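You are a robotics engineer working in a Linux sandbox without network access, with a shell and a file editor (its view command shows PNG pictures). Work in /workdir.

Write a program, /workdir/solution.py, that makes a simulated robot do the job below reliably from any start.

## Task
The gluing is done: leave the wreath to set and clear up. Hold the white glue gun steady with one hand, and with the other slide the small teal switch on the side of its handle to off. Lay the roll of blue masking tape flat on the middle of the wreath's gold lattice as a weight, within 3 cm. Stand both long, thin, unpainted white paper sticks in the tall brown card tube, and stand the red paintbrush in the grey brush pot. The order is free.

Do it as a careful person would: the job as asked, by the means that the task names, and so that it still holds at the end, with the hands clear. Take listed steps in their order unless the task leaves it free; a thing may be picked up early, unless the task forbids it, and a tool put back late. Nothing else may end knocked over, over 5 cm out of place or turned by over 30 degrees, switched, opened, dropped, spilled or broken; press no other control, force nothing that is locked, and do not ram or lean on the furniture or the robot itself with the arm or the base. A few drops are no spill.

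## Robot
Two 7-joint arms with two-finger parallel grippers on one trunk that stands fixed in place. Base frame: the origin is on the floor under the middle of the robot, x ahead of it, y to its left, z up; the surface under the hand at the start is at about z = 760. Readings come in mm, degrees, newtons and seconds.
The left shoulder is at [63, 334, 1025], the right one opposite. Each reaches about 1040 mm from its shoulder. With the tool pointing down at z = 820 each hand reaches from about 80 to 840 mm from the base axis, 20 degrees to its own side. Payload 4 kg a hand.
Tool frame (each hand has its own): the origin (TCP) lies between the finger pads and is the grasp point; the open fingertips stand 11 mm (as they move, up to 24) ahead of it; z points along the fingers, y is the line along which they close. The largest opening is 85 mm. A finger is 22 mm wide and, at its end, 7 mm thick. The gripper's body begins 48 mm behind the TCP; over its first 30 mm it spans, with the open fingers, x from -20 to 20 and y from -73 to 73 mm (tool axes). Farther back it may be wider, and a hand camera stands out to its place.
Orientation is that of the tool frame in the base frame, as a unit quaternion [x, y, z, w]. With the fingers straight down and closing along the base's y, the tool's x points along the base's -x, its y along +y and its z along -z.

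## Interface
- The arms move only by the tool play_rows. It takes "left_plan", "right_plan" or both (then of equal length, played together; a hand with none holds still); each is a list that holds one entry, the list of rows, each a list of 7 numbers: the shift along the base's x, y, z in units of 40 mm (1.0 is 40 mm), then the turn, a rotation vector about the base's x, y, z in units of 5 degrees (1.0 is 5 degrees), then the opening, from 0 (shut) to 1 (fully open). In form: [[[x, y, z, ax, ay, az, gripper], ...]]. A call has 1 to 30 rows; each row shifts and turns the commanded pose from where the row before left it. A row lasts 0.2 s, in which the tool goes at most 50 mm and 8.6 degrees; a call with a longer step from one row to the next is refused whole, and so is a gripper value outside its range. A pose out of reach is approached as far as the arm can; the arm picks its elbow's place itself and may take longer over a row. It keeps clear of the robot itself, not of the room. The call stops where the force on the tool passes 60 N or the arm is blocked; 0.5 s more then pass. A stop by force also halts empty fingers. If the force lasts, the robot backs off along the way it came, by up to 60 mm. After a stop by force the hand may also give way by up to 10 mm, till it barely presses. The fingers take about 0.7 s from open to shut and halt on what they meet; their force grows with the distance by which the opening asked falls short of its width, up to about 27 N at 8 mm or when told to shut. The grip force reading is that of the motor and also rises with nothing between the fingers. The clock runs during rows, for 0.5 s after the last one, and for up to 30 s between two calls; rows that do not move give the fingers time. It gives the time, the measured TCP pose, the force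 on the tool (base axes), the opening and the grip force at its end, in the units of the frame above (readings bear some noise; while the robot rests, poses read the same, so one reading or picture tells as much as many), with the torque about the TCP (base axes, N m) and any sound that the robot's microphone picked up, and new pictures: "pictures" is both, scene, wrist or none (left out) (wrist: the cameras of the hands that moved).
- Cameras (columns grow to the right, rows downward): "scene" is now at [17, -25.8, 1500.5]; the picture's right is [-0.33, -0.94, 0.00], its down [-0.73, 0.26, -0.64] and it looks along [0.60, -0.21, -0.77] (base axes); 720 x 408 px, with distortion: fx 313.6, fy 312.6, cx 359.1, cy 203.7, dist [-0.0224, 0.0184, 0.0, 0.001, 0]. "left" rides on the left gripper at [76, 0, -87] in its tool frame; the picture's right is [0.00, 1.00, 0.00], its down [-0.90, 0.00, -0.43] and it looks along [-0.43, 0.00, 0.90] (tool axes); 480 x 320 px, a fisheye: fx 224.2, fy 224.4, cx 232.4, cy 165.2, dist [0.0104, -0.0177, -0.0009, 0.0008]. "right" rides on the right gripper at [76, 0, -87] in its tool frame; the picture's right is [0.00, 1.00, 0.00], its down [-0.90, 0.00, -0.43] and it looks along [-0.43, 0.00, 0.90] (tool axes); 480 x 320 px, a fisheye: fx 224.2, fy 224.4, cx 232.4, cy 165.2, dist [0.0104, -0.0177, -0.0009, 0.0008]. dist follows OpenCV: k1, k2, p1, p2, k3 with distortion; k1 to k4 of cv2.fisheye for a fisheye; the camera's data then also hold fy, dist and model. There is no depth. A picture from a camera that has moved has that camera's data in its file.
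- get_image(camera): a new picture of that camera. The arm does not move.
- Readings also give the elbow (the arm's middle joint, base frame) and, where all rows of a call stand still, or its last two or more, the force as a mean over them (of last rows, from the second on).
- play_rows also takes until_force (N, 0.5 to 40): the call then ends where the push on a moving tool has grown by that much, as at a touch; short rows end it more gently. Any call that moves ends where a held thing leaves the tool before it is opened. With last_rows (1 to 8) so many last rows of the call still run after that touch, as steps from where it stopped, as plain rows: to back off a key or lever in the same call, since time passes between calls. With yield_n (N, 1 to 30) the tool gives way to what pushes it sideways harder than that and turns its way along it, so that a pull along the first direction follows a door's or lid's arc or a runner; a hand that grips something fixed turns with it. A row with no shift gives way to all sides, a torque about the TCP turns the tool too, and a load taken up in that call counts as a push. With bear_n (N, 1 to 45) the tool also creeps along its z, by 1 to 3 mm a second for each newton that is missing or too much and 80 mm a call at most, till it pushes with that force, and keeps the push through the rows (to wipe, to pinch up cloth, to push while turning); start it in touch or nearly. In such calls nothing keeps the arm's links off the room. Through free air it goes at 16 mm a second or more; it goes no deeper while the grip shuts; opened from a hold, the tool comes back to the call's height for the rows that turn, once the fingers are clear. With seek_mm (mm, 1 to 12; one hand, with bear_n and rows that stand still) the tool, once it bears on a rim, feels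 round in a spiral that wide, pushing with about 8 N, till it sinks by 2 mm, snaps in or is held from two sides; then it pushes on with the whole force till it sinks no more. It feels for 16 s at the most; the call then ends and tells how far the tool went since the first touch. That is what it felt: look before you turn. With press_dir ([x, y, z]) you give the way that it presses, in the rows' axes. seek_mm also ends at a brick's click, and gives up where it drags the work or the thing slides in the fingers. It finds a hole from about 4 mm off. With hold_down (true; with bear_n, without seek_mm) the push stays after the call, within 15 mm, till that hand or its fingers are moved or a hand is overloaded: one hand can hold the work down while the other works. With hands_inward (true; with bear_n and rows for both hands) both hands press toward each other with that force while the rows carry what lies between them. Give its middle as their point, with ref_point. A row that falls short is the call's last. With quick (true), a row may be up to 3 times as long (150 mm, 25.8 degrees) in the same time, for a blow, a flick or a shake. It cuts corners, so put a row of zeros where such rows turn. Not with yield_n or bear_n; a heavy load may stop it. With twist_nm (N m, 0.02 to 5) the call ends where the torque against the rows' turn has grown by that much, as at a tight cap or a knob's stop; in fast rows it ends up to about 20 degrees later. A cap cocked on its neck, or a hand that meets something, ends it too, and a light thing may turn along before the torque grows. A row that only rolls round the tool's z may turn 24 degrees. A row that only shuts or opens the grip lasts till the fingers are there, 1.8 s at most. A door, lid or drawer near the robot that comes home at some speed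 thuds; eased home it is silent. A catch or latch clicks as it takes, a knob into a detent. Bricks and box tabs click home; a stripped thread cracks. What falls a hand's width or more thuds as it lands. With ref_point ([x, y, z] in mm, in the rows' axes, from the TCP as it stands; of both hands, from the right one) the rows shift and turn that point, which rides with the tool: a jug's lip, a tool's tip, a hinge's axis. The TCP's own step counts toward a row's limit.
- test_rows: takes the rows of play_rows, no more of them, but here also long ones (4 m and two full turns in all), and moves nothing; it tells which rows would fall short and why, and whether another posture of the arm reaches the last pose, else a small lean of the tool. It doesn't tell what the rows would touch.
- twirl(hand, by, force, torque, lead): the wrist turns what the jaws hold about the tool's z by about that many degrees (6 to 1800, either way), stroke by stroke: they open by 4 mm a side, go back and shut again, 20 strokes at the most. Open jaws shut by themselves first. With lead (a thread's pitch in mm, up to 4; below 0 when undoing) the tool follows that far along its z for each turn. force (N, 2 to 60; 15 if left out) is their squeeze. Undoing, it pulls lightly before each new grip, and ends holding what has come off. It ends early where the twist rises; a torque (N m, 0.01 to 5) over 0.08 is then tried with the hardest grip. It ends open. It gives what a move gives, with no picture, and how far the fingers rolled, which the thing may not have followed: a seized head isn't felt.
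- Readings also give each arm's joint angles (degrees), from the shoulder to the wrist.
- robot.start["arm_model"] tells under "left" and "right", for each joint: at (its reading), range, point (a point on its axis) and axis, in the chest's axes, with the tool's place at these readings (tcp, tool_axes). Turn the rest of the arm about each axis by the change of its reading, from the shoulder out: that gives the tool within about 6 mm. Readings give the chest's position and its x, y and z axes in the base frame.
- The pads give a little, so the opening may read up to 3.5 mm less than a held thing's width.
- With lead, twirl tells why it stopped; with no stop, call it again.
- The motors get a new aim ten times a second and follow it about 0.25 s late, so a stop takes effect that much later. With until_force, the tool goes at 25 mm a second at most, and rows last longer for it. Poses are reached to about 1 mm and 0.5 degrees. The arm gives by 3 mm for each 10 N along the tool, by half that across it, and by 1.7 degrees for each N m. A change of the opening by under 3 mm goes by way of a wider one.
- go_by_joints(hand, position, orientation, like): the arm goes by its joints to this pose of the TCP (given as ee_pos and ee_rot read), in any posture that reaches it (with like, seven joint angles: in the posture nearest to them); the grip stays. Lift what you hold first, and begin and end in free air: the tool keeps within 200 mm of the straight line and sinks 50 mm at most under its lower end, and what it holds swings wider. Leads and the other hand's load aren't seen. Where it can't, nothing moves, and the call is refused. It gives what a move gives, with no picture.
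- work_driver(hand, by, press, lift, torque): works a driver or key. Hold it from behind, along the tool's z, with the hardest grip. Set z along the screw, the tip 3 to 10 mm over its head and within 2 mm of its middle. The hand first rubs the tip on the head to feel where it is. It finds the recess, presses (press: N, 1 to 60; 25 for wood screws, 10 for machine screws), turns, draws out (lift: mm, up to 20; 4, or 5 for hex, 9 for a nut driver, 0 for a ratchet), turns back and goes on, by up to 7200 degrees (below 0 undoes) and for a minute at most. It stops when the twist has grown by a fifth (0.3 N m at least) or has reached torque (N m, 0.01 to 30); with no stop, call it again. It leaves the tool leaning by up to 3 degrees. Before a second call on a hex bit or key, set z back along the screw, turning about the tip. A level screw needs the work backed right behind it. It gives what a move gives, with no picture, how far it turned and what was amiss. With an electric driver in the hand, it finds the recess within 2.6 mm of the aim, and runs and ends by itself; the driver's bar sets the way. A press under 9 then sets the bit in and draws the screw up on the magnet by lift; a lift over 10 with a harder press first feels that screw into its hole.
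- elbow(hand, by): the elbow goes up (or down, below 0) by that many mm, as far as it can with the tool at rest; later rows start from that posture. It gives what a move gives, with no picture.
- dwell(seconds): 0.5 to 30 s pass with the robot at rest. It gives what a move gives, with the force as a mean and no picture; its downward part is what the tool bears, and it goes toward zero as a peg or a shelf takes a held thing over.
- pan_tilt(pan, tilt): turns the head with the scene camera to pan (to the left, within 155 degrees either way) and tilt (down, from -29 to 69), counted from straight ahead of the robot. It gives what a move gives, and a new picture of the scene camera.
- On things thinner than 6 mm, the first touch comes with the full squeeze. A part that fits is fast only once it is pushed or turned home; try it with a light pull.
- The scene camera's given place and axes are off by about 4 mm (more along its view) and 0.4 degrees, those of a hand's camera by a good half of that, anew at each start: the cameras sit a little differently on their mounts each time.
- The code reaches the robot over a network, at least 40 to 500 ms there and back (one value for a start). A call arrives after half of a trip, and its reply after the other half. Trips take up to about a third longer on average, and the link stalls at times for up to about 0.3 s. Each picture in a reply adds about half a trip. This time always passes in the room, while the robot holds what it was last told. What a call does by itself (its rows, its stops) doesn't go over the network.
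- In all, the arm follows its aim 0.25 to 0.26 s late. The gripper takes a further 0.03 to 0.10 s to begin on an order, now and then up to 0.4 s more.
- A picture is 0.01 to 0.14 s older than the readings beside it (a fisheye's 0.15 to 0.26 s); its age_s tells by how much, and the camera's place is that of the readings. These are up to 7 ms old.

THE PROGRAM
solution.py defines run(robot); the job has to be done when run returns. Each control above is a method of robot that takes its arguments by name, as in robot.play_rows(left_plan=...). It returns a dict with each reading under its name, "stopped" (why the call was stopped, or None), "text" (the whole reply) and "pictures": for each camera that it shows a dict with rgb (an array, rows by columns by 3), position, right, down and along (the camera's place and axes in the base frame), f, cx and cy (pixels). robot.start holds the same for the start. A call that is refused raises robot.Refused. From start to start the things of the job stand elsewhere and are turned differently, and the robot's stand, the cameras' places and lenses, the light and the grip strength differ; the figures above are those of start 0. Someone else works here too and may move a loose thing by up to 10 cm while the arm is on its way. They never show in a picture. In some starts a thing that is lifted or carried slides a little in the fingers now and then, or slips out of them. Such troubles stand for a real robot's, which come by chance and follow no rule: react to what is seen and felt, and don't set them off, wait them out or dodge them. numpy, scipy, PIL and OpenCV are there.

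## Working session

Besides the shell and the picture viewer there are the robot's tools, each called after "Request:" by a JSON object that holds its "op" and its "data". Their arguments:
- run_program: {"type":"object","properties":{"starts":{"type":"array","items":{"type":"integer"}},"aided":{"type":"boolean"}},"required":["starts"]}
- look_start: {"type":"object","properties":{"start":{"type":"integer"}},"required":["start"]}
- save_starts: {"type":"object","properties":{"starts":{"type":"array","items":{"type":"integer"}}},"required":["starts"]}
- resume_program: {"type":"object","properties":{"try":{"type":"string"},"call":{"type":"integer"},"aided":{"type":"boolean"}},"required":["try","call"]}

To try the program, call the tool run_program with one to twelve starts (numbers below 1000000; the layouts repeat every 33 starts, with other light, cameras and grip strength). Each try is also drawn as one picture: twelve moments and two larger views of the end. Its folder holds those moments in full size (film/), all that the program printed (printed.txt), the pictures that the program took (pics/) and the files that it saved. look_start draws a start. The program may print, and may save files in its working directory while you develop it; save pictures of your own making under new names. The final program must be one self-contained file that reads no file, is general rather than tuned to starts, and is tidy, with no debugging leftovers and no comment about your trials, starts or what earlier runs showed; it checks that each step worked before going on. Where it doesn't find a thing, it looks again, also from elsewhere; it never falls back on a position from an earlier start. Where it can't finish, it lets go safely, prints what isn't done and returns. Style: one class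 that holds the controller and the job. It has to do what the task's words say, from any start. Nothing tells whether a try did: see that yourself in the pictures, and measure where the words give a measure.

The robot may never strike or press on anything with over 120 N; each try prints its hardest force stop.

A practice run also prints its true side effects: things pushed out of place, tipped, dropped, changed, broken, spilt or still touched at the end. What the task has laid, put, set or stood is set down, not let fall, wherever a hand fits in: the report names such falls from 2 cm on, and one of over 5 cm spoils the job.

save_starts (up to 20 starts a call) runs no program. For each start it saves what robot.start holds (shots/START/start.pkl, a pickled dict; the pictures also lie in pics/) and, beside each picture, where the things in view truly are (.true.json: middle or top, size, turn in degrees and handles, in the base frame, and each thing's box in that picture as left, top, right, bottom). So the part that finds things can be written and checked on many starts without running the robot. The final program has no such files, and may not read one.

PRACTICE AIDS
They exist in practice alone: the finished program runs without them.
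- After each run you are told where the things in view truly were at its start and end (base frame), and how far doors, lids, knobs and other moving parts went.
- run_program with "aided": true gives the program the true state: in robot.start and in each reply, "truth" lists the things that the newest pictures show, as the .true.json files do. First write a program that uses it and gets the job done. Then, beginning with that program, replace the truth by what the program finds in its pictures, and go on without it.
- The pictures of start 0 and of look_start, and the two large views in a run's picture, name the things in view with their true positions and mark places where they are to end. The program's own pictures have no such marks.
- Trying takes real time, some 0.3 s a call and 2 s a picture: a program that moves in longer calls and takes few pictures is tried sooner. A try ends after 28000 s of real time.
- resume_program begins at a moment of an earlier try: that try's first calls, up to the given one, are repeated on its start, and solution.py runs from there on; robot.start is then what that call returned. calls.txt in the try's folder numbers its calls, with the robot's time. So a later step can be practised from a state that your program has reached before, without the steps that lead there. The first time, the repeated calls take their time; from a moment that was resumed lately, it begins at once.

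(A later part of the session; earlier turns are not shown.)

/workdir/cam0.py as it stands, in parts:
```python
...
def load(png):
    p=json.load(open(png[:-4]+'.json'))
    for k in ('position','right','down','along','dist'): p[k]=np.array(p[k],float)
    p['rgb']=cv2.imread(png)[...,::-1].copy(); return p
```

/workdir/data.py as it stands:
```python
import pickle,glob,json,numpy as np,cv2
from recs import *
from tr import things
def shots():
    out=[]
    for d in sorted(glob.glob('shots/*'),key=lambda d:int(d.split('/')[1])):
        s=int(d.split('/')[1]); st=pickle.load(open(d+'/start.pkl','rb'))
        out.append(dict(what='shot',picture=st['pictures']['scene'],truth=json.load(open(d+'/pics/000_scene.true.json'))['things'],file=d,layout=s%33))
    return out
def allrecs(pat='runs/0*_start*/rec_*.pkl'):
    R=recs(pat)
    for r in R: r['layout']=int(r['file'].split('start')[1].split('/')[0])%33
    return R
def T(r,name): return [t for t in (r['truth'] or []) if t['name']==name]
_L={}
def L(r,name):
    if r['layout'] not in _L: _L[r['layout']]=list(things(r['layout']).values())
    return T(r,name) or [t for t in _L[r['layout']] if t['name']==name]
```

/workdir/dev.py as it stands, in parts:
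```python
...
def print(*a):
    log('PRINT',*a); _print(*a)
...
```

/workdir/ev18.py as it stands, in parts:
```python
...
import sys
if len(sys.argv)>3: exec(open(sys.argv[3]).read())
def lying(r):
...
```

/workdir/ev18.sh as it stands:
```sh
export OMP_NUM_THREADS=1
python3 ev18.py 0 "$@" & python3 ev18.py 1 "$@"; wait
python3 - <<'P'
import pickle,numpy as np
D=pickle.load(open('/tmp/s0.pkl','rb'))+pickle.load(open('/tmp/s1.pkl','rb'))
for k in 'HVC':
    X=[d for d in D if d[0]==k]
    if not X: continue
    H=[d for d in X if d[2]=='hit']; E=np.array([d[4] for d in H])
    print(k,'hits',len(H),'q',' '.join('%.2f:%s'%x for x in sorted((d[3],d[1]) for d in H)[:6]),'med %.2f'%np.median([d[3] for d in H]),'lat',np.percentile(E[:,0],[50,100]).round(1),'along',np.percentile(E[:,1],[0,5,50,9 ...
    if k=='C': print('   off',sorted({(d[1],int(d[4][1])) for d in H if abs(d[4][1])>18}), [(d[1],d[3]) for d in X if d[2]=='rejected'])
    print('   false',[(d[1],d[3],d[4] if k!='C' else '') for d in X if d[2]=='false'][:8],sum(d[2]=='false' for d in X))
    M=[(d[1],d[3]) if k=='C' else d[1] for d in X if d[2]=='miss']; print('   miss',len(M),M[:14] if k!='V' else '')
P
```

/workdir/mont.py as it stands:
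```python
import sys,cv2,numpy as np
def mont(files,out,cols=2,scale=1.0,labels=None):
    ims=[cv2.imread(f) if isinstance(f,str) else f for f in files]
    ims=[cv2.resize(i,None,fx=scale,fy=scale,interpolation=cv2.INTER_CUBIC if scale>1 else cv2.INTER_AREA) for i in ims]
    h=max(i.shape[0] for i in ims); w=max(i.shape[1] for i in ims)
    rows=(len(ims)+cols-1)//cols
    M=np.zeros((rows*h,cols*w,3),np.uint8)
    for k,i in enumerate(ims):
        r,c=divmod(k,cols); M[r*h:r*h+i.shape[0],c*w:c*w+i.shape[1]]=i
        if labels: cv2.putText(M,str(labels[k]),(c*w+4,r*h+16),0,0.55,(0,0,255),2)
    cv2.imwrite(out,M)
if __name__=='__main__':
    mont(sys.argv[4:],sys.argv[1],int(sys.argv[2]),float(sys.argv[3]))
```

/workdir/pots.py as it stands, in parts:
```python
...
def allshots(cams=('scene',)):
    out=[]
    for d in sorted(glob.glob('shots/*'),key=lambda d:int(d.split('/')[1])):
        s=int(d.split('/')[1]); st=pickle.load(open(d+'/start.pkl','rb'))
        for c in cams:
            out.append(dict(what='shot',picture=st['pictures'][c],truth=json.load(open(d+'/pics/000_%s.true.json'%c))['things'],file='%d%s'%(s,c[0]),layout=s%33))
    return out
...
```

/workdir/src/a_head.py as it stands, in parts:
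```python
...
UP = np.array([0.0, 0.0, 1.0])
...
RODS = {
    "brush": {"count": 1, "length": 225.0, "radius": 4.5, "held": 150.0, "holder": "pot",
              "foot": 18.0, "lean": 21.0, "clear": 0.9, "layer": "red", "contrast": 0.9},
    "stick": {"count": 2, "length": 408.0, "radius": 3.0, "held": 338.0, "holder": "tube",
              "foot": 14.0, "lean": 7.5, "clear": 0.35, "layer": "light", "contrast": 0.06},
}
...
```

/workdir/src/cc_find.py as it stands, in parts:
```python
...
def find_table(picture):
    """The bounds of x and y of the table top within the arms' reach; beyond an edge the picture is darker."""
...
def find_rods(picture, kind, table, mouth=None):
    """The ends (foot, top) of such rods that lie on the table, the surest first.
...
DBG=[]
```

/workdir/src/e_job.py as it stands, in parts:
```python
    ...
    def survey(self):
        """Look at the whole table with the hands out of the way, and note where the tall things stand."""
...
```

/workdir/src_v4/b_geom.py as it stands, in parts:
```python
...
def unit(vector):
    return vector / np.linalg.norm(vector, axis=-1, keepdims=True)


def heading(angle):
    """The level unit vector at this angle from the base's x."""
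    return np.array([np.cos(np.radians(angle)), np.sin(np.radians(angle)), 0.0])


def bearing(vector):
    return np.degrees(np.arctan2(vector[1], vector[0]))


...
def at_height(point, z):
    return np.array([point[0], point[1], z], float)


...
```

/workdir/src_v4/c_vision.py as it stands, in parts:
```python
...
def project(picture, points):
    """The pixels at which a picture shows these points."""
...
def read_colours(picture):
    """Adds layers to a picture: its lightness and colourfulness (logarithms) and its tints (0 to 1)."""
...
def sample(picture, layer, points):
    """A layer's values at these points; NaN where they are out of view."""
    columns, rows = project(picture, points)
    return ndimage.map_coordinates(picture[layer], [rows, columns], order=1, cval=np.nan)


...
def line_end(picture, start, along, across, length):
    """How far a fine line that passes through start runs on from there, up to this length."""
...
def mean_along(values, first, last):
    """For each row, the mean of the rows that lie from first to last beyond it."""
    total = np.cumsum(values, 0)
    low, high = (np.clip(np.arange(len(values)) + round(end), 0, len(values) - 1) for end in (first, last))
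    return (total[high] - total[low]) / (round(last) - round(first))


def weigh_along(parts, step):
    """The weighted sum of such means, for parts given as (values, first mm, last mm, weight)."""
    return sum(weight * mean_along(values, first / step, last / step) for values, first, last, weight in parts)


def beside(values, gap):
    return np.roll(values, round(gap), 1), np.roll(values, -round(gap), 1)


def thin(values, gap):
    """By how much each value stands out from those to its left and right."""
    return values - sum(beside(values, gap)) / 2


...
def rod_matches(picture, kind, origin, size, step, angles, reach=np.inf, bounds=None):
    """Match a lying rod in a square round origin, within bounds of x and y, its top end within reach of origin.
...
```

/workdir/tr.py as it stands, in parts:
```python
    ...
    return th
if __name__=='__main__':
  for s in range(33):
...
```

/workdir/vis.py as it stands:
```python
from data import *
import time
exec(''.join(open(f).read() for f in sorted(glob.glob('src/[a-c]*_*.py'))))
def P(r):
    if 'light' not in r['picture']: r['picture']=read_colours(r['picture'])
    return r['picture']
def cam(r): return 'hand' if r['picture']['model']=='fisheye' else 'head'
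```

Request:
{"op": "run_program", "data": {"starts": [1000,1001,1002]}}

```text
start 1000: the program ran to its end; ended at 436 s after 227 calls; force stops 0; side effects: none; picture: runs/018_start1000/film.png
truly, at the start (base frame, mm): glue gun middle [578.0, 336.0, 779.0], turned -89.0 degrees; masking tape middle [681.0, -245.0, 772.0], turned -31.0 degrees; lattice top [784.0, 62.0, 788.0], turned -90.0 degrees; unpainted paper stick middle [390.0, 52.0, 763.0], turned -95.0 degrees; tall card tube middle [536.0, -180.0, 870.0], turned 73.0 degrees; unpainted paper stick middle [430.0, 0.0, 763.0], turned -90.0 degrees; art brush middle [534.0, -9.0, 765.0], turned 51.0 degrees; brush pot middle [353.0, 501.0, 809.0], turned -176.0 degrees
truly, at the end (base frame, mm): glue gun middle [578.0, 334.0, 779.0], turned -88.0 degrees; masking tape middle [792.0, 57.0, 801.0], turned -37.0 degrees; lattice top [784.0, 62.0, 788.0], turned -90.0 degrees; unpainted paper stick middle [536.0, -210.0, 966.0], turned -90.0 degrees; tall card tube middle [536.0, -180.0, 870.0], turned 73.0 degrees; unpainted paper stick middle [543.0, -211.0, 969.0], turned 77.0 degrees; art brush middle [343.0, 528.0, 857.0], turned 105.0 degrees; brush pot middle [353.0, 501.0, 809.0], turned -176.0 degrees
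truly, parts that move: first fern leaf tip turns from -60 (shut) to 60 (open) degrees: -0 at the start, -0 to -0 on the way, -0 at the end; first fern leaf middle turns from -60 (shut) to 60 (open) degrees: 0 at the start, 0 to 0 on the way, 0 at the end; third fern leaf middle turns from -60 (shut) to 60 (open) degrees: 0 at the start, 0 to 0 on the way, 0 at the end; second fern leaf tip turns from -60 (shut) to 60 (open) degrees: -0 at the start, -0 to -0 on the way, -0 at the end; second fern leaf middle turns from -60 (shut) to 60 (open) degrees: -0 at the start, -0 to -0 on the way, -0 at the end; third fern leaf tip turns from -60 (shut) to 60 (open) degrees: -0 at the start, -0 to -0 on the way, -0 at the end; glue gun trigger turns from 0 (shut) to 20 (open) degrees: -0 at the start, -0 to -0 on the way, -0 at the end; glue gun switch slides from 0 (shut) to 7 (open) mm: 7 at the start, -0 to 7 on the way, -0 at the end
weight_lattice: the tape isn't where it was
All done.

start 1001: the program ran to its end; ended at 418 s after 203 calls; force stops 0; side effects: none; picture: runs/018_start1001/film.png
truly, at the start (base frame, mm): glue gun middle [578.0, 236.0, 779.0], turned -89.0 degrees; masking tape middle [771.0, -406.0, 772.0], turned 111.0 degrees; lattice top [784.0, -38.0, 788.0], turned -90.0 degrees; unpainted paper stick middle [300.0, -194.0, 763.0], turned -104.0 degrees; tall card tube middle [391.0, -517.0, 870.0], turned -133.0 degrees; unpainted paper stick middle [430.0, -100.0, 763.0], turned -90.0 degrees; art brush middle [546.0, 24.0, 765.0], turned 110.0 degrees; brush pot middle [406.0, 185.0, 809.0], turned -130.0 degrees
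truly, at the end (base frame, mm): glue gun middle [579.0, 233.0, 779.0], turned -87.0 degrees; glue gun switch middle [590.0, 289.0, 792.0], slid to -0.0 (shut 0.0, open 7.0); masking tape middle [793.0, -41.0, 801.0], turned 159.0 degrees; lattice top [784.0, -38.0, 788.0], turned -90.0 degrees; unpainted paper stick middle [420.0, -503.0, 969.0], turned -134.0 degrees; tall card tube middle [391.0, -517.0, 870.0], turned -133.0 degrees; unpainted paper stick middle [413.0, -496.0, 966.0], turned -137.0 degrees; art brush middle [383.0, 204.0, 857.0], turned 139.0 degrees; brush pot middle [406.0, 185.0, 809.0], turned -130.0 degrees
truly, parts that move: first fern leaf middle turns from -60 (shut) to 60 (open) degrees: 0 at the start, 0 to 0 on the way, 0 at the end; first fern leaf tip turns from -60 (shut) to 60 (open) degrees: -0 at the start, -0 to -0 on the way, -0 at the end; second fern leaf tip turns from -60 (shut) to 60 (open) degrees: -0 at the start, -0 to -0 on the way, -0 at the end; second fern leaf middle turns from -60 (shut) to 60 (open) degrees: -0 at the start, -0 to -0 on the way, -0 at the end; third fern leaf middle turns from -60 (shut) to 60 (open) degrees: 0 at the start, 0 to 0 on the way, 0 at the end; glue gun trigger turns from 0 (shut) to 20 (open) degrees: -0 at the start, -0 to -0 on the way, -0 at the end; fitted glue stick slides from 0 (shut) to 88 (open) mm: 22 at the start, 22 to 22 on the way, 22 at the end; wire stand turns from 0 (shut) to 115 (open) degrees: 0 at the start, 0 to 0 on the way, 0 at the end
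All done.

start 1002: the program ran to its end; ended at 426 s after 206 calls; force stops 0; side effects: none; picture: runs/018_start1002/film.png
truly, at the start (base frame, mm): glue gun middle [628.0, 286.0, 779.0], turned -89.0 degrees; masking tape middle [762.0, -281.0, 772.0], turned -175.0 degrees; lattice top [834.0, 12.0, 788.0], turned -90.0 degrees; unpainted paper stick middle [399.0, -244.0, 763.0], turned 86.0 degrees; tall card tube middle [514.0, -501.0, 870.0], turned -36.0 degrees; unpainted paper stick middle [558.0, -96.0, 763.0], turned -113.0 degrees; art brush middle [451.0, -96.0, 765.0], turned 92.0 degrees; brush pot middle [343.0, 309.0, 809.0], turned -70.0 degrees
truly, at the end (base frame, mm): glue gun middle [629.0, 282.0, 779.0], turned -87.0 degrees; masking tape middle [837.0, 4.0, 801.0], turned -117.0 degrees; lattice top [834.0, 12.0, 788.0], turned -90.0 degrees; unpainted paper stick middle [535.0, -478.0, 969.0], turned 49.0 degrees; tall card tube middle [514.0, -501.0, 870.0], turned -36.0 degrees; unpainted paper stick middle [527.0, -472.0, 969.0], turned -139.0 degrees; art brush middle [323.0, 331.0, 857.0], turned 135.0 degrees; brush pot middle [343.0, 309.0, 809.0], turned -70.0 degrees
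truly, parts that move: first fern leaf tip turns from -60 (shut) to 60 (open) degrees: -0 at the start, -0 to -0 on the way, -0 at the end; first fern leaf middle turns from -60 (shut) to 60 (open) degrees: 0 at the start, 0 to 0 on the way, 0 at the end; second fern leaf tip turns from -60 (shut) to 60 (open) degrees: -0 at the start, -0 to -0 on the way, -0 at the end; glue gun trigger turns from 0 (shut) to 20 (open) degrees: -0 at the start, -0 to -0 on the way, -0 at the end; glue gun switch slides from 0 (shut) to 7 (open) mm: 7 at the start, -0 to 7 on the way, -0 at the end; fitted glue stick slides from 0 (shut) to 88 (open) mm: 22 at the start, 22 to 22 on the way, 22 at the end; wire stand turns from 0 (shut) to 115 (open) degrees: 0 at the start, 0 to 0 on the way, 0 at the end; wire hanging loop turns from 0 (shut) to 120 (open) degrees: -0 at the start, -0 to -0 on the way, -0 at the end
All done.
```

View /workdir/runs/018_start1001/film.png

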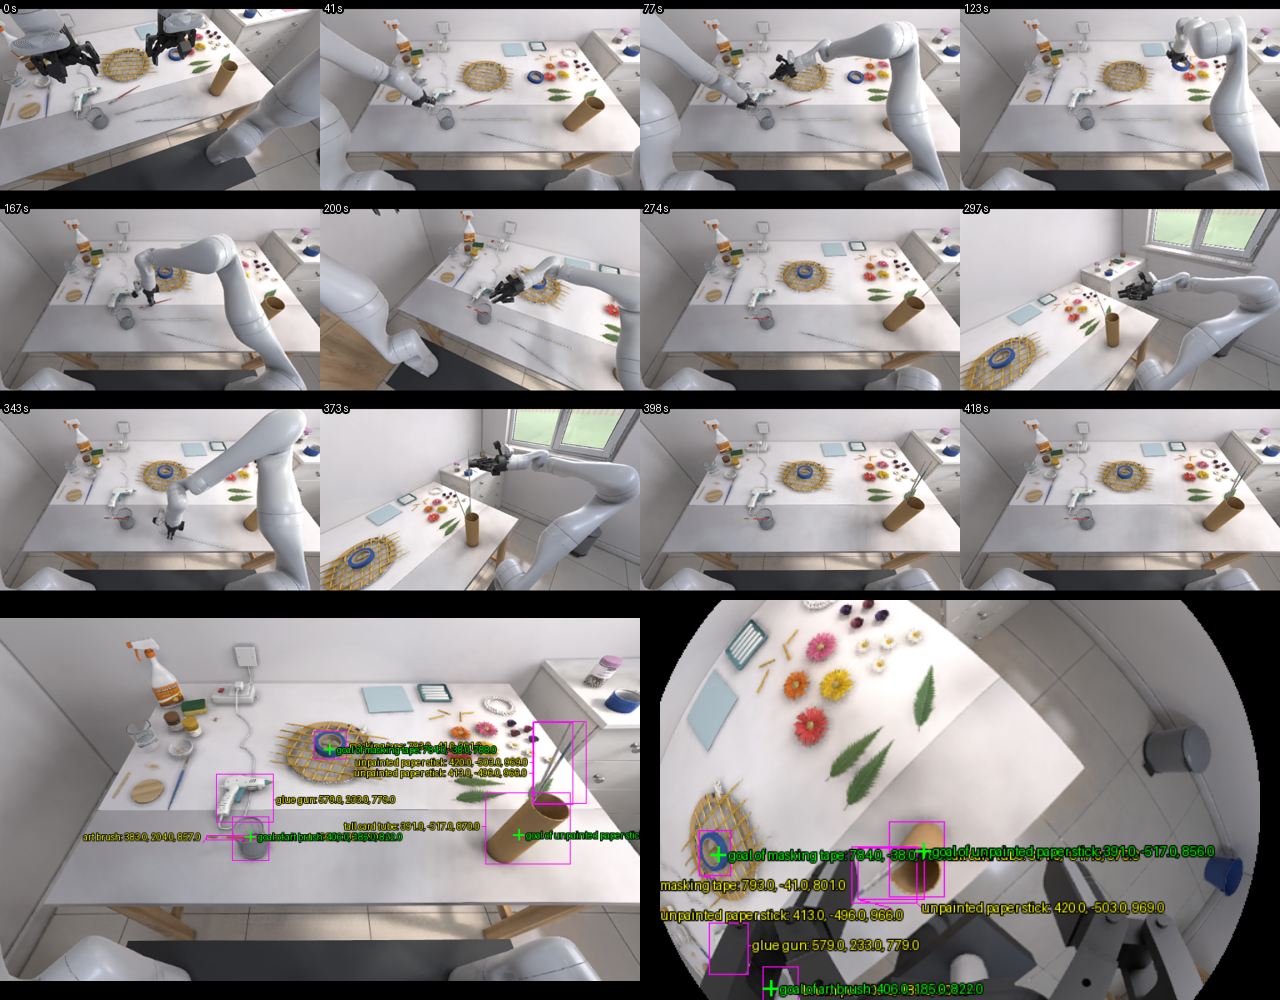

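```bash
cd /workdir; cp solution.py final_v1.py; bash ev18.sh HVC 2>&1 | cut -c1-900
```

```text
H hits 142 q 0.56:14_67/064 0.58:14_66/013 0.59:14_66/013 0.59:14_67/086 0.62:14_67/079 0.63:08_1/007 med 0.81 lat [ 6.3 16.7] along [ 0.  0.  4. 64. 79.]
   false [('14_74/032', 0.61, [[920.0, -875.0], [602.0, -620.0]])] 1
   miss 4 ['09_37/008', '10_37/009', '13_61/010', '14_67/056']
V hits 127 q 0.55:241l 0.55:244l 0.56:14_69/020 0.56:253l 0.57:14_67/024 0.58:258r med 0.75 lat [ 3.7 12.3] along [ 0.  0.  3. 31. 66.]
   false [('230l', 0.56, [[981.0, -406.0], [652.0, -165.0]]), ('230l', 0.56, [[477.0, 282.0], [811.0, 516.0]]), ('232l', 0.58, [[519.0, 412.0], [863.0, 631.0]]), ('236l', 0.63, [[598.0, 425.0], [942.0, 644.0]]), ('237l', 0.55, [[500.0, 260.0], [835.0, 494.0]]), ('238l', 0.6, [[559.0, 335.0], [903.0, 555.0]]), ('238l', 0.6, [[583.0, -448.0], [583.0, -40.0]]), ('239l', 0.61, [[571.0, 375.0], [915.0, 594.0]])] 44
   miss 26 
C hits 173 q 0.45:10_39/025 0.45:14_72/030 0.46:10_41/030 0.46:12_56/024 0.46:14_72/023 0.47:10_45/031 med 0.60 lat [1.1 5.8] along [-51. -22.   2.   5.  17.]
   off [('10_37/028', -30), ('10_40/031', -28), ('13_57/028', -21), ('13_57/028', -19), ('13_59/023', -39), ('13_59/023', -33), ('14_67/097', -24), ('14_67/098', -25), ('14_67/098', -23), ('14_71/029', -51), ('14_72/030', -25)] []
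   false [('12_50/009', 0.59, ''), ('13_58/022', 0.54, ''), ('13_60/025', 0.63, ''), ('14_65/032', 0.45, ''), ('14_67/117', 0.55, ''), ('14_68/022', 0.6, '')] 6
   miss 0 []
```

```bash
cd /workdir; cat > t9.py <<'E'
from pots import *
from mont import mont
def lying(r):
    return [np.array(t['centre'])+np.array([[-204],[204]])*heading(t['yaw']) for t in T(r,'unpainted paper stick') if t['centre'][2]<775]
ims=[];lab=[]
for run,n in (('009_start37',8),('013_start61',10),('014_start67',56),('014_start66',13),('014_start67',97),('013_start59',23),('014_start71',29),('014_start67',117)):
    r=allrecs('runs/%s/rec_%03d_*.pkl'%(run,n))[0]; p=r['picture']
    S=lying(r)
    if n==117: S=[np.array([[948,560,763],[540,569,763.]])]
    if cam(r)=='hand': S=[min([e[::o] for e in S for o in (1,-1)],key=lambda e:np.linalg.norm((e[1]-p['position'])[:2]))]
    for e in S:
        al=unit(e[1]-e[0]); sd=np.cross(UP,al)
        pts=e[0]+np.arange(-100,508.)[None,:,None]*al+np.arange(-45,46.)[:,None,None]*sd
        u,v=project(p,pts); im=cv2.remap(bgr(r),u.astype('f4'),v.astype('f4'),cv2.INTER_LINEAR)
        im=np.clip((im.astype(float)-np.median(im))*2.5+150,0,255).astype('u1')
        im[:8,100]=im[:8,508]=(0,0,255)
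        ims.append(im); lab.append('%s/%d'%(run[4:],n)); print(run,n,e[:,:2].round().tolist(), L(r,'glue gun')[0]['centre'][0]-330)
mont(ims,'v/show.png',2,1.1,lab)
E
python3 t9.py
```

```text
009_start37 8 [[312.0, -378.0], [270.0, 28.0]] 248.0
009_start37 8 [[386.0, -118.0], [408.0, 290.0]] 248.0
013_start61 10 [[378.0, -335.0], [322.0, 69.0]] 300.0
013_start61 10 [[480.0, 204.0], [480.0, -204.0]] 300.0
014_start67 56 [[454.0, -61.0], [356.0, 335.0]] 250.0
014_start67 56 [[252.0, -154.0], [274.0, 254.0]] 250.0
014_start66 13 [[376.0, -327.0], [460.0, 73.0]] 300.0
014_start66 13 [[480.0, 104.0], [480.0, -304.0]] 300.0
014_start67 97 [[274.0, 254.0], [252.0, -154.0]] 250.0
013_start59 23 [[382.0, -322.0], [508.0, 66.0]] 249.0
014_start71 29 [[480.0, 154.0], [480.0, -254.0]] 299.0
014_start67 117 [[948.0, 560.0], [540.0, 569.0]] 250.0
```

View /workdir/v/show.png

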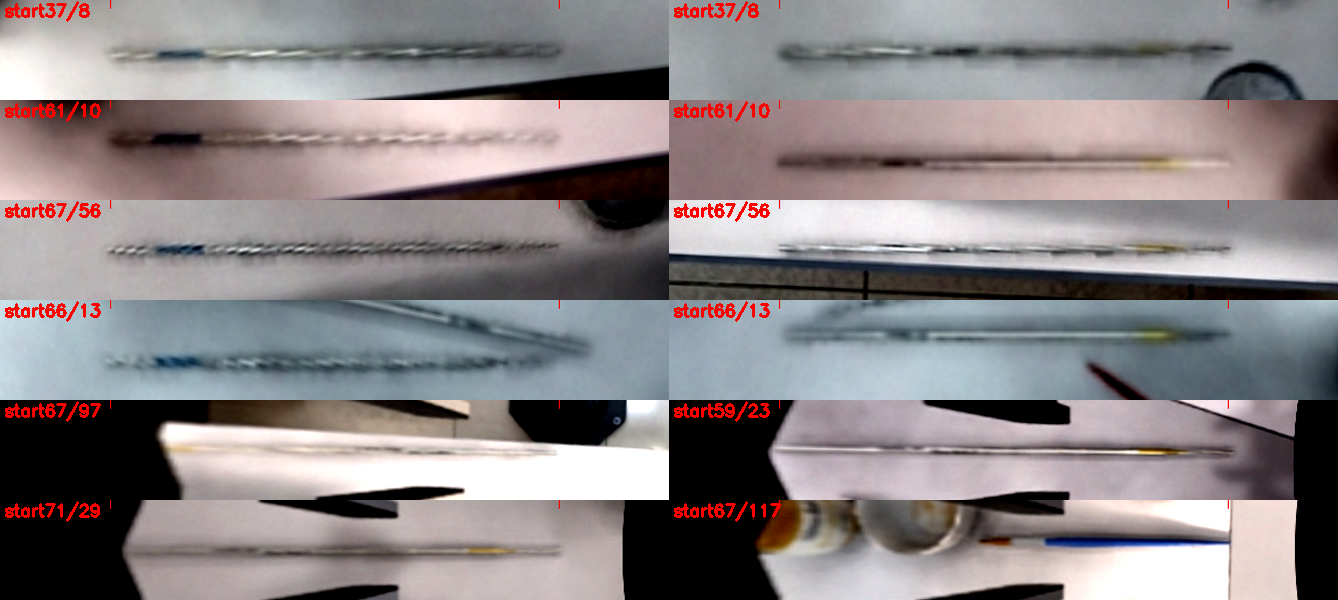

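```bash
cd /workdir; cat > /tmp/p1.py <<'E'
def stick_look(step, light, colour):
    across, along = np.ones((1, int(7 / step) * 2 + 1), np.uint8), np.ones((int(30 / step) * 2 + 1, 1), np.uint8)
    fine = cv2.morphologyEx(light, cv2.MORPH_CLOSE, across) - cv2.morphologyEx(light, cv2.MORPH_OPEN, across)
    tinted = cv2.morphologyEx(cv2.dilate(colour, across), cv2.MORPH_OPEN, along)
    fine = np.clip(cv2.GaussianBlur(fine, (0, 0), 2 / step) / 0.06, 0, 1) * np.clip(2 - tinted / 0.12, 0, 1)
    line = thin(fine, 14 / step)
    more = np.maximum(line, 0)
    parts = [(line, -408, 0, 0.8), (line, -40, 0, 0.2), (more, 4, 50, -0.35), (more, -458, -412, -0.35)]
    on_table = cv2.erode(light, across, iterations=2) > 1
    border = mean_along(np.clip(np.subtract(*beside(light, 9 / step)), -0.12, 0.12) * on_table, -408 / step, 0)
    return weigh_along(parts, step) - 4 * np.abs(border)
def follow_rod(picture, kind, near):
    matches = [rod_matches(picture, kind, top, 270, 1.0, bearing(top - foot) + np.arange(-20, 21.0), reach=110)[0]
               for foot, top in ([near, near[::-1]] if kind == "brush" else [near])]
    score, ends = max(matches, key=lambda match: match[0])
    if kind == "stick":
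        along = unit(ends[1] - ends[0])
        ends = ends + (line_end(picture, ends[1] - 120 * along, along, np.cross(UP, along), 180) - 120) * along
    DBG.append(score)
    return ends if score > RODS[kind]["clear"] else None
E
time bash ev18.sh HVC /tmp/p1.py 2>&1 | cut -c1-700
```

```text
H hits 142 q 0.56:14_67/064 0.58:14_66/013 0.59:14_66/013 0.59:14_67/086 0.62:14_67/079 0.63:08_1/007 med 0.81 lat [ 6.3 16.7] along [ 0.  0.  4. 64. 79.]
   false [('14_74/032', 0.61, [[920.0, -875.0], [602.0, -620.0]])] 1
   miss 4 ['09_37/008', '10_37/009', '13_61/010', '14_67/056']
V hits 127 q 0.55:241l 0.55:244l 0.56:14_69/020 0.56:253l 0.57:14_67/024 0.58:258r med 0.75 lat [ 3.7 12.3] along [ 0.  0.  3. 31. 66.]
   false [('230l', 0.56, [[981.0, -406.0], [652.0, -165.0]]), ('230l', 0.56, [[477.0, 282.0], [811.0, 516.0]]), ('232l', 0.58, [[519.0, 412.0], [863.0, 631.0]]), ('236l', 0.63, [[598.0, 425.0], [942.0, 644.0]]), ('237l', 0.55, [[500.0, 260.0], [835.0, 494.0]]), ('238l', 0.6, [[559.0, 335.0], [903.0, 555.0]]), ('238l', 0.6, [[583.0, -448.0], [583.0, -40.0]]), ('239l', 0.61, [[571.0, 375.0], [915.0, 594.0]])] 44
   miss 26 
C hits 173 q 0.44:10_41/030 0.45:10_39/025 0.45:12_56/024 0.45:12_56/029 0.45:14_72/030 0.46:12_56/015 med 0.59 lat [1.9 6.2] along [-51. -24.   1.   6.  32.]
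   off [('10_37/028', -30), ('10_40/031', -28), ('10_41/030', 21), ('10_41/030', 31), ('12_56/009', -45), ('13_57/028', -21), ('13_57/028', -19), ('13_59/023', -41), ('13_59/023', -38), ('14_65/032', 31), ('14_67/097', -24), ('14_67/098', -25), ('14_67/098', -23), ('14_71/029', -51), ('14_72/030', -25)] []
   false [('12_50/009', 0.57, ''), ('13_58/022', 0.52, ''), ('13_60/025', 0.63, ''), ('14_65/032', 0.45, ''), ('14_67/117', 0.55, ''), ('14_68/022', 0.6, '')] 6
   miss 0 []
real	4m14.537s
user	8m18.595s
sys	0m2.059s
```

```bash
cd /workdir; sed -i 's/^if len(sys.argv)>3: exec(open(sys.argv\[3\]).read())/if len(sys.argv)>3: exec(open(sys.argv[3]).read(),find_rods.__globals__); globals().update({k:find_rods.__globals__[k] for k in ("follow_rod","find_rods")})/' ev18.py; time bash ev18.sh HVC /tmp/p1.py 2>&1 | cut -c1-700
```

```text
H hits 142 q 0.58:14_66/013 0.59:14_65/009 0.61:14_66/013 0.61:14_67/056 0.62:14_67/064 0.63:13_61/030 med 0.81 lat [ 6.3 16.7] along [ 0.  0.  4. 66. 79.]
   false [('09_39/008', 0.56, [[1021.0, -233.0], [825.0, 125.0]]), ('12_56/007', 0.58, [[1001.0, 514.0], [593.0, 522.0]]), ('14_66/013', 0.59, [[976.0, 456.0], [568.0, 465.0]]), ('14_74/032', 0.6, [[920.0, -875.0], [602.0, -620.0]]), ('12_56/028', 0.59, [[999.0, 514.0], [591.0, 523.0]]), ('13_61/030', 0.62, [[1005.0, 571.0], [597.0, 579.0]]), ('13_62/027', 0.56, [[1090.0, -632.0], [1090.0, -224.0]])] 7
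   miss 4 ['09_37/008', '10_37/009', '13_61/010', '13_62/009']
V hits 127 q 0.55:241l 0.55:244l 0.56:14_69/020 0.56:253l 0.57:14_67/024 0.58:258r med 0.75 lat [ 3.6 13. ] along [ 0.  0.  3. 28. 66.]
   false [('230l', 0.56, [[981.0, -406.0], [652.0, -165.0]]), ('230l', 0.56, [[477.0, 282.0], [811.0, 516.0]]), ('230l', 0.55, [[954.0, 512.0], [547.0, 530.0]]), ('232l', 0.58, [[519.0, 412.0], [863.0, 631.0]]), ('236l', 0.63, [[598.0, 425.0], [942.0, 644.0]]), ('237l', 0.56, [[992.0, -430.0], [669.0, -182.0]]), ('237l', 0.55, [[500.0, 260.0], [835.0, 494.0]]), ('238l', 0.6, [[559.0, 335.0], [903.0, 555.0]])] 51
   miss 26 
C hits 173 q 0.45:14_72/030 0.46:10_39/025 0.46:10_41/030 0.46:12_56/024 0.46:14_72/023 0.47:10_45/031 med 0.60 lat [1.1 5.8] along [-51. -22.   2.   5.  17.]
   off [('10_37/028', -30), ('10_40/031', -28), ('13_57/028', -21), ('13_57/028', -19), ('13_59/023', -39), ('13_59/023', -33), ('14_67/097', -24), ('14_67/098', -25), ('14_67/098', -23), ('14_71/029', -51), ('14_72/030', -25)] [('14_67/117', 0.32)]
   false [('12_50/009', 0.59, ''), ('13_58/022', 0.54, ''), ('13_60/025', 0.63, ''), ('14_65/032', 0.44, ''), ('14_68/022', 0.6, '')] 5
   miss 0 []
real	4m36.637s
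user	9m0.772s
sys	0m2.186s
```

```bash
cd /workdir; cat > t9.py <<'E'
from pots import *
from mont import mont
import sys
G=find_rods.__globals__; exec(open('/tmp/p1.py').read(),G)
def lying(r):
    return [np.array(t['centre'])+np.array([[-204],[204]])*heading(t['yaw']) for t in T(r,'unpainted paper stick') if t['centre'][2]<775]
ims=[];lab=[]
for run,n,k in (('009_start37',8,0),('009_start37',8,1),('013_start61',10,0),('013_start61',10,1),('013_start62',9,0),('013_start62',9,1),('013_start61',30,[[1005,571,763],[597,579,763]]),('014_start74',32,[[920,-875,763],[602,-620,763]])):
    r=allrecs('runs/%s/rec_%03d_*.pkl'%(run,n))[0]; p=read_colours(r['picture']); tb=find_table(p)
    e=lying(r)[k] if isinstance(k,int) else np.array(k,float)
    al=unit(e[1]-e[0]); sd=np.cross(UP,al)
    pts=e[0]+np.arange(-120,528.,3)[:,None,None]*al+np.arange(-60,61.,3)[None,:,None]*sd
    inside=np.all((pts[...,:2]>tb[:,0])&(pts[...,:2]<tb[:,1]),2)
    light,colour=[(np.nan_to_num(sample(p,l,pts))*inside).astype('f4') for l in('light','colour')]
    s=G['stick_look'](3.,light,colour); across=np.ones((1,5),'u1')
    fine=cv2.morphologyEx(light, cv2.MORPH_CLOSE, across) - cv2.morphologyEx(light, cv2.MORPH_OPEN, across)
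    print(run,n,tb.ravel(),e[:,:2].round().ravel(),'score %.2f'%s[165:190,16:25].max(),'rods',[x[:,:2].round().ravel().tolist() for x in find_rods(p,'stick',tb) or []])
    im=np.vstack([np.clip((light.T-np.median(light))*500+128,0,255),np.clip(fine.T/0.12*255,0,255),np.clip(colour.T/0.3*255,0,255)]).astype('u1')
    ims.append(cv2.cvtColor(im,cv2.COLOR_GRAY2BGR)); lab.append('%s/%d'%(run[4:],n))
mont(ims,'v/show.png',4,1.6,lab)
E
python3 t9.py
```

```text
009_start37 8 [ 246. 1100. -820.  750.] [ 312. -378.  270.   28.] score 0.63 rods [[376.0, -120.0, 412.0, 286.0]]
009_start37 8 [ 246. 1100. -820.  750.] [ 386. -118.  408.  290.] score 0.78 rods [[376.0, -120.0, 412.0, 286.0]]
013_start61 10 [ 308. 1100. -804.  800.] [ 378. -335.  322.   69.] score 0.64 rods [[491.0, -200.0, 491.0, 208.0]]
013_start61 10 [ 308. 1100. -804.  800.] [ 480.  204.  480. -204.] score 0.65 rods [[491.0, -200.0, 491.0, 208.0]]
013_start62 9 [ 294. 1100. -820.  746.] [ 283.  204.  429. -176.] score 0.66 rods [[516.0, -270.0, 463.0, 135.0]]
013_start62 9 [ 294. 1100. -820.  746.] [ 469.  140.  519. -264.] score 0.76 rods [[516.0, -270.0, 463.0, 135.0]]
013_start61 30 [ 308. 1100. -804.  800.] [1005.  571.  597.  579.] score 0.58 rods [[390.0, -373.0, 337.0, 31.0], [1005.0, 571.0, 597.0, 579.0], [954.0, -883.0, 679.0, -583.0]]
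014_start74 32 [ 304. 1100. -796.  812.] [ 920. -875.  602. -620.] score 0.59 rods [[406.0, -284.0, 309.0, 113.0], [929.0, -865.0, 600.0, -624.0]]
```

View /workdir/v/show.png

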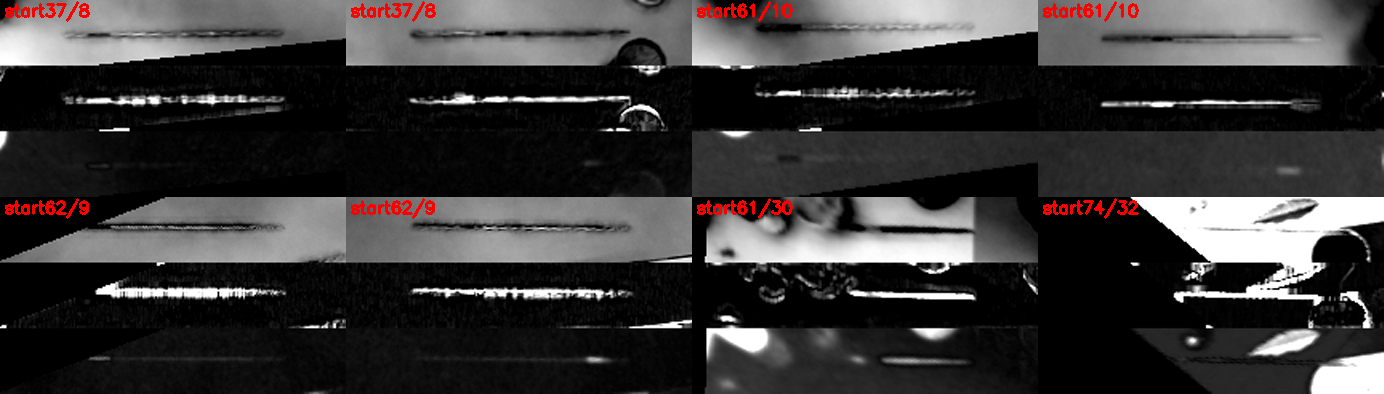

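```bash
cd /workdir; cat > cand.py <<'E'
# collects strips round true and false stick candidates
from pots import *
import sys
G=find_rods.__globals__; exec(open('/tmp/p1.py').read(),G)
part=int(sys.argv[1]); out=[]
def lying(r):
    return [np.array(t['centre'])+np.array([[-204],[204]])*heading(t['yaw']) for t in T(r,'unpainted paper stick') if t['centre'][2]<775]
def tag(f): return f[6:8]+'_'+f.split('start')[1].split('/')[0]+'/'+f.split('rec_')[1][:3]
def true_table(r):
    g=L(r,'glue gun')[0]['centre']; return np.array([[g[0]-328,1100],[-820,g[1]+460]])
def strip(p,e,tb,step):
    al=unit(e[1]-e[0]); sd=np.cross(UP,al)
    pts=e[0]+np.arange(-150,558.,step)[:,None,None]*al+np.arange(-48,49.,step)[None,:,None]*sd
    inside=1 if tb is None else np.all((pts[...,:2]>tb[:,0])&(pts[...,:2]<tb[:,1]),2)
    return {l:(np.nan_to_num(sample(p,l,pts))*inside).astype('f2') for l in('light','colour','blue')}
def whole(r,kind,tb):
    p=read_colours(r['picture']); S=lying(r); tb=find_table(p) if tb is None else tb
    mouth=at_height(L(r,'tall card tube')[0]['centre'],980); standing=any(t['centre'][2]>900 for t in T(r,'unpainted paper stick'))
    rods=[]
    for s,e in rod_matches(p,'stick',at_height(tb.mean(1),763),870,3.,np.arange(0,180,1.25),bounds=tb):
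        if s<0.38 or len(rods)>7: break
        if standing:
            sights = unit(np.linspace(*(e + [[-150], [150]] * unit(e[1] - e[0])), 140) - p["position"])
            if np.linalg.norm(np.cross(sights, mouth - p["position"]), axis=1).min() < 52: continue
        if all(np.mean(distance.cdist(np.linspace(*e,40), np.linspace(*x, 80)).min(1) < 15) < 0.35 for x in rods):
            rods.append(e); near=[np.mean(distance.cdist(np.linspace(*e,40), np.linspace(*x, 80)).min(1) < 20) for x in S]
            lab=1 if near and max(near)>0.7 else 0 if not near or max(near)<0.2 else None
            if lab is not None: out.append(dict(kind=kind,file=r['file'],lab=lab,s=s,e=e,cam=np.array(p['position']),strip=strip(p,e,tb,3.),step=3.))
F=[]
for d in sorted(glob.glob('runs/01[0-4]_start*')+glob.glob('runs/00[89]_start*')):
    f=sorted(glob.glob(d+'/rec_*find_table.pkl')+glob.glob(d+'/rec_*survey.pkl')); F+=f[1:2]+f[-3:-2]+f[-1:]+(f[-8:-3] if '014_start67' in d else [])
for f in F[part::2]:
    r=allrecs(f)[0]; r['file']=tag(f); whole(r,'H',None)
R=[r for r in allshots(('left','right')) if int(r['file'][:-1])>=230]
for f in sorted(glob.glob('runs/014_start6[79]/rec_*holder_pot.pkl')+glob.glob('runs/014_start67/rec_116*')):
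    r=allrecs(f)[0]; r['file']=tag(f)
    if cam(r)=='hand' and (int(r['file'][-3:])<26 or r['file'][-3:]=='116'): R.append(r)
for r in R[part::2]: whole(r,'V',true_table(r))
pickle.dump(out,open('/workdir/v/cand%d.pkl'%part,'wb'))
E
export OMP_NUM_THREADS=1; time (python3 cand.py 0 & python3 cand.py 1; wait)
```

```text
real	4m18.294s
user	8m18.756s
sys	0m3.030s
```

```bash
cd /workdir; cat > cev.py <<'E'
from vis import *
import sys
D=pickle.load(open('v/cand0.pkl','rb'))+pickle.load(open('v/cand1.pkl','rb'))
for d in D: d['dist']=np.linalg.norm((d['e'].mean(0)-d['cam'])[:2]); d['h']=d['cam'][2]-760
def ev(name,look,show=0):
    for d in D:
        st=d['step']; s=look(st,*(d['strip'][l].astype('f4') for l in('light','colour','blue')))
        c=s.shape[1]//2; r=int(558/st); d['q']=s[r-int(90/st):r+int(90/st),c-2:c+3].max()
    o=name.ljust(14)
    for k,sel in (('H',lambda d:d['kind']=='H'),('Vn',lambda d:d['kind']=='V' and d['dist']<0.9*d['h']),('Vf',lambda d:d['kind']=='V' and d['dist']>=0.9*d['h'])):
        t=np.sort([d['q'] for d in D if sel(d) and d['lab']]); f=np.sort([d['q'] for d in D if sel(d) and not d['lab']])[::-1]
        o+=' | %s %d T%s m%.2f F%s'%(k,len(t),np.round(t[[0,2,6]]*100).astype(int),np.median(t),np.round(f[[0,2,min(6,len(f)-1)]]*100).astype(int))
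        if show:
            for lab in (1,0): print(k,lab,[(d['file'],round(float(d['q']),2),d['e'][:,:2].round().astype(int).ravel().tolist()) for d in sorted((d for d in D if sel(d) and d['lab']==lab),key=lambda d:d['q']*(1 if lab else -1))[:show]])
    print(o)
def make(raw=0,tint=0.12,seg=0,nseg=4,blue=0,con=0.06,bw=4,ends=0.35,clut=0):
    def look(step,light,colour,bl):
        across, along = np.ones((1, int(7 / step) * 2 + 1), np.uint8), np.ones((int(30 / step) * 2 + 1, 1), np.uint8)
        fine = cv2.morphologyEx(light, cv2.MORPH_CLOSE, across) - cv2.morphologyEx(light, cv2.MORPH_OPEN, across)
        fine = np.clip(cv2.GaussianBlur(fine, (0, 0), 2 / step) / con, 0, 1)
        f0=fine.copy()
        if tint: fine*=np.clip(2 - cv2.morphologyEx(cv2.dilate(colour, across), cv2.MORPH_OPEN, along) / tint, 0, 1)
        if raw: fine*=np.clip(2-colour/raw,0,1)
        if blue: fine*=np.clip(2 - cv2.morphologyEx(cv2.dilate(bl, across), cv2.MORPH_OPEN, along) / blue, 0, 1)
        line = thin(fine, 14 / step)
        if clut: line=fine-sum(beside(f0,14/step))/2
        more = np.maximum(line, 0)
        parts = [(line, -408, 0, 0.8-seg), (line, -40, 0, 0.2), (more, 4, 50, -ends), (more, -458, -412, -ends)]
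        on_table = cv2.erode(light, across, iterations=2) > 1
        border = mean_along(np.clip(np.subtract(*beside(light, 9 / step)), -0.12, 0.12) * on_table, -408 / step, 0)
        w=408/nseg/step
        weakest=np.min([mean_along(line,-(i+1)*w,-i*w) for i in range(nseg)],0) if seg else 0
        return weigh_along(parts, step) - bw * np.abs(border)+seg*weakest
    return look
if __name__=='__main__':
    ev('raw',make(raw=0.1,tint=0)); ev('tint',make()); ev('tint.1',make(tint=0.1)); ev('both',make(raw=0.1)); ev('both.2',make(raw=0.2,tint=0.1))
    ev('clut',make(tint=0.1,clut=1))
    for s in (0.3,0.5): 
        for n in (3,4): ev('seg%.1f/%d'%(s,n),make(tint=0.1,seg=s,nseg=n)); ev('  clut',make(tint=0.1,seg=s,nseg=n,clut=1))
E
python3 cev.py
```

```text
raw            | H 151 T[58 60 62] m0.81 F[61 56 55] | Vn 133 T[43 46 55] m0.76 F[74 51 48] | Vf 8 T[50 60 70] m0.65 F[68 65 61]
tint           | H 151 T[58 60 61] m0.81 F[63 61 59] | Vn 133 T[43 46 55] m0.77 F[64 51 49] | Vf 8 T[50 60 70] m0.65 F[68 65 62]
tint.1         | H 151 T[58 60 61] m0.81 F[61 58 56] | Vn 133 T[43 46 55] m0.77 F[63 54 51] | Vf 8 T[50 60 70] m0.65 F[68 65 62]
both           | H 151 T[58 60 62] m0.81 F[61 56 55] | Vn 133 T[43 46 55] m0.76 F[64 51 48] | Vf 8 T[50 60 70] m0.65 F[68 65 61]
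both.2         | H 151 T[58 60 61] m0.81 F[61 58 55] | Vn 133 T[43 46 55] m0.77 F[63 51 48] | Vf 8 T[50 60 70] m0.65 F[68 65 62]
clut           | H 151 T[58 60 61] m0.81 F[64 60 56] | Vn 133 T[43 46 55] m0.77 F[58 51 47] | Vf 8 T[50 60 70] m0.65 F[68 65 62]
seg0.3/3       | H 151 T[45 53 54] m0.78 F[54 52 49] | Vn 133 T[33 36 47] m0.72 F[52 48 45] | Vf 8 T[44 49 70] m0.55 F[58 57 56]
  clut         | H 151 T[45 53 54] m0.78 F[54 53 49] | Vn 133 T[33 36 47] m0.72 F[48 47 41] | Vf 8 T[44 49 70] m0.55 F[58 57 56]
seg0.3/4       | H 151 T[42 48 51] m0.77 F[52 50 48] | Vn 133 T[29 36 44] m0.71 F[48 45 43] | Vf 8 T[41 46 70] m0.53 F[54 54 52]
  clut         | H 151 T[42 48 50] m0.77 F[54 50 48] | Vn 133 T[29 36 44] m0.71 F[46 45 38] | Vf 8 T[41 46 70] m0.53 F[54 54 52]
seg0.5/3       | H 151 T[40 46 51] m0.76 F[52 50 46] | Vn 133 T[25 30 40] m0.69 F[49 46 42] | Vf 8 T[40 42 69] m0.53 F[54 53 51]
  clut         | H 151 T[40 46 51] m0.76 F[52 50 46] | Vn 133 T[25 30 40] m0.69 F[47 44 39] | Vf 8 T[40 42 69] m0.53 F[54 53 51]
seg0.5/4       | H 151 T[30 39 46] m0.75 F[48 46 45] | Vn 133 T[23 30 40] m0.67 F[43 42 37] | Vf 8 T[35 37 67] m0.49 F[49 48 47]
  clut         | H 151 T[30 39 45] m0.75 F[48 46 42] | Vn 133 T[23 30 40] m0.67 F[42 40 33] | Vf 8 T[35 37 67] m0.49 F[49 48 47]
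```

```bash
cd /workdir; python3 - <<'E'
from cev import *
from mont import mont
ev('both',make(raw=0.1,tint=0.1))
ims=[];lab=[]
for kind,l,n in (('H',1,8),('H',0,12),('V',1,8),('V',0,12)):
    for d in sorted((d for d in D if d['kind']==kind and d['lab']==l),key=lambda d:d['q']*(1 if l else -1))[:n]:
        g=d['strip']['light'].astype('f4').T; im=np.clip((g-np.median(g))*300+150,0,255).astype('u1')
        ims.append(cv2.cvtColor(im,cv2.COLOR_GRAY2BGR)); lab.append('%s%d %s %.2f (%d,%d)'%(kind,l,d['file'],d['q'],*d['e'].mean(0)[:2]))
mont(ims,'v/show.png',4,1.45,lab)
E
```

```text
both           | H 151 T[58 60 62] m0.81 F[61 56 55] | Vn 133 T[43 46 55] m0.76 F[63 51 48] | Vf 8 T[50 60 70] m0.65 F[68 65 61]
```

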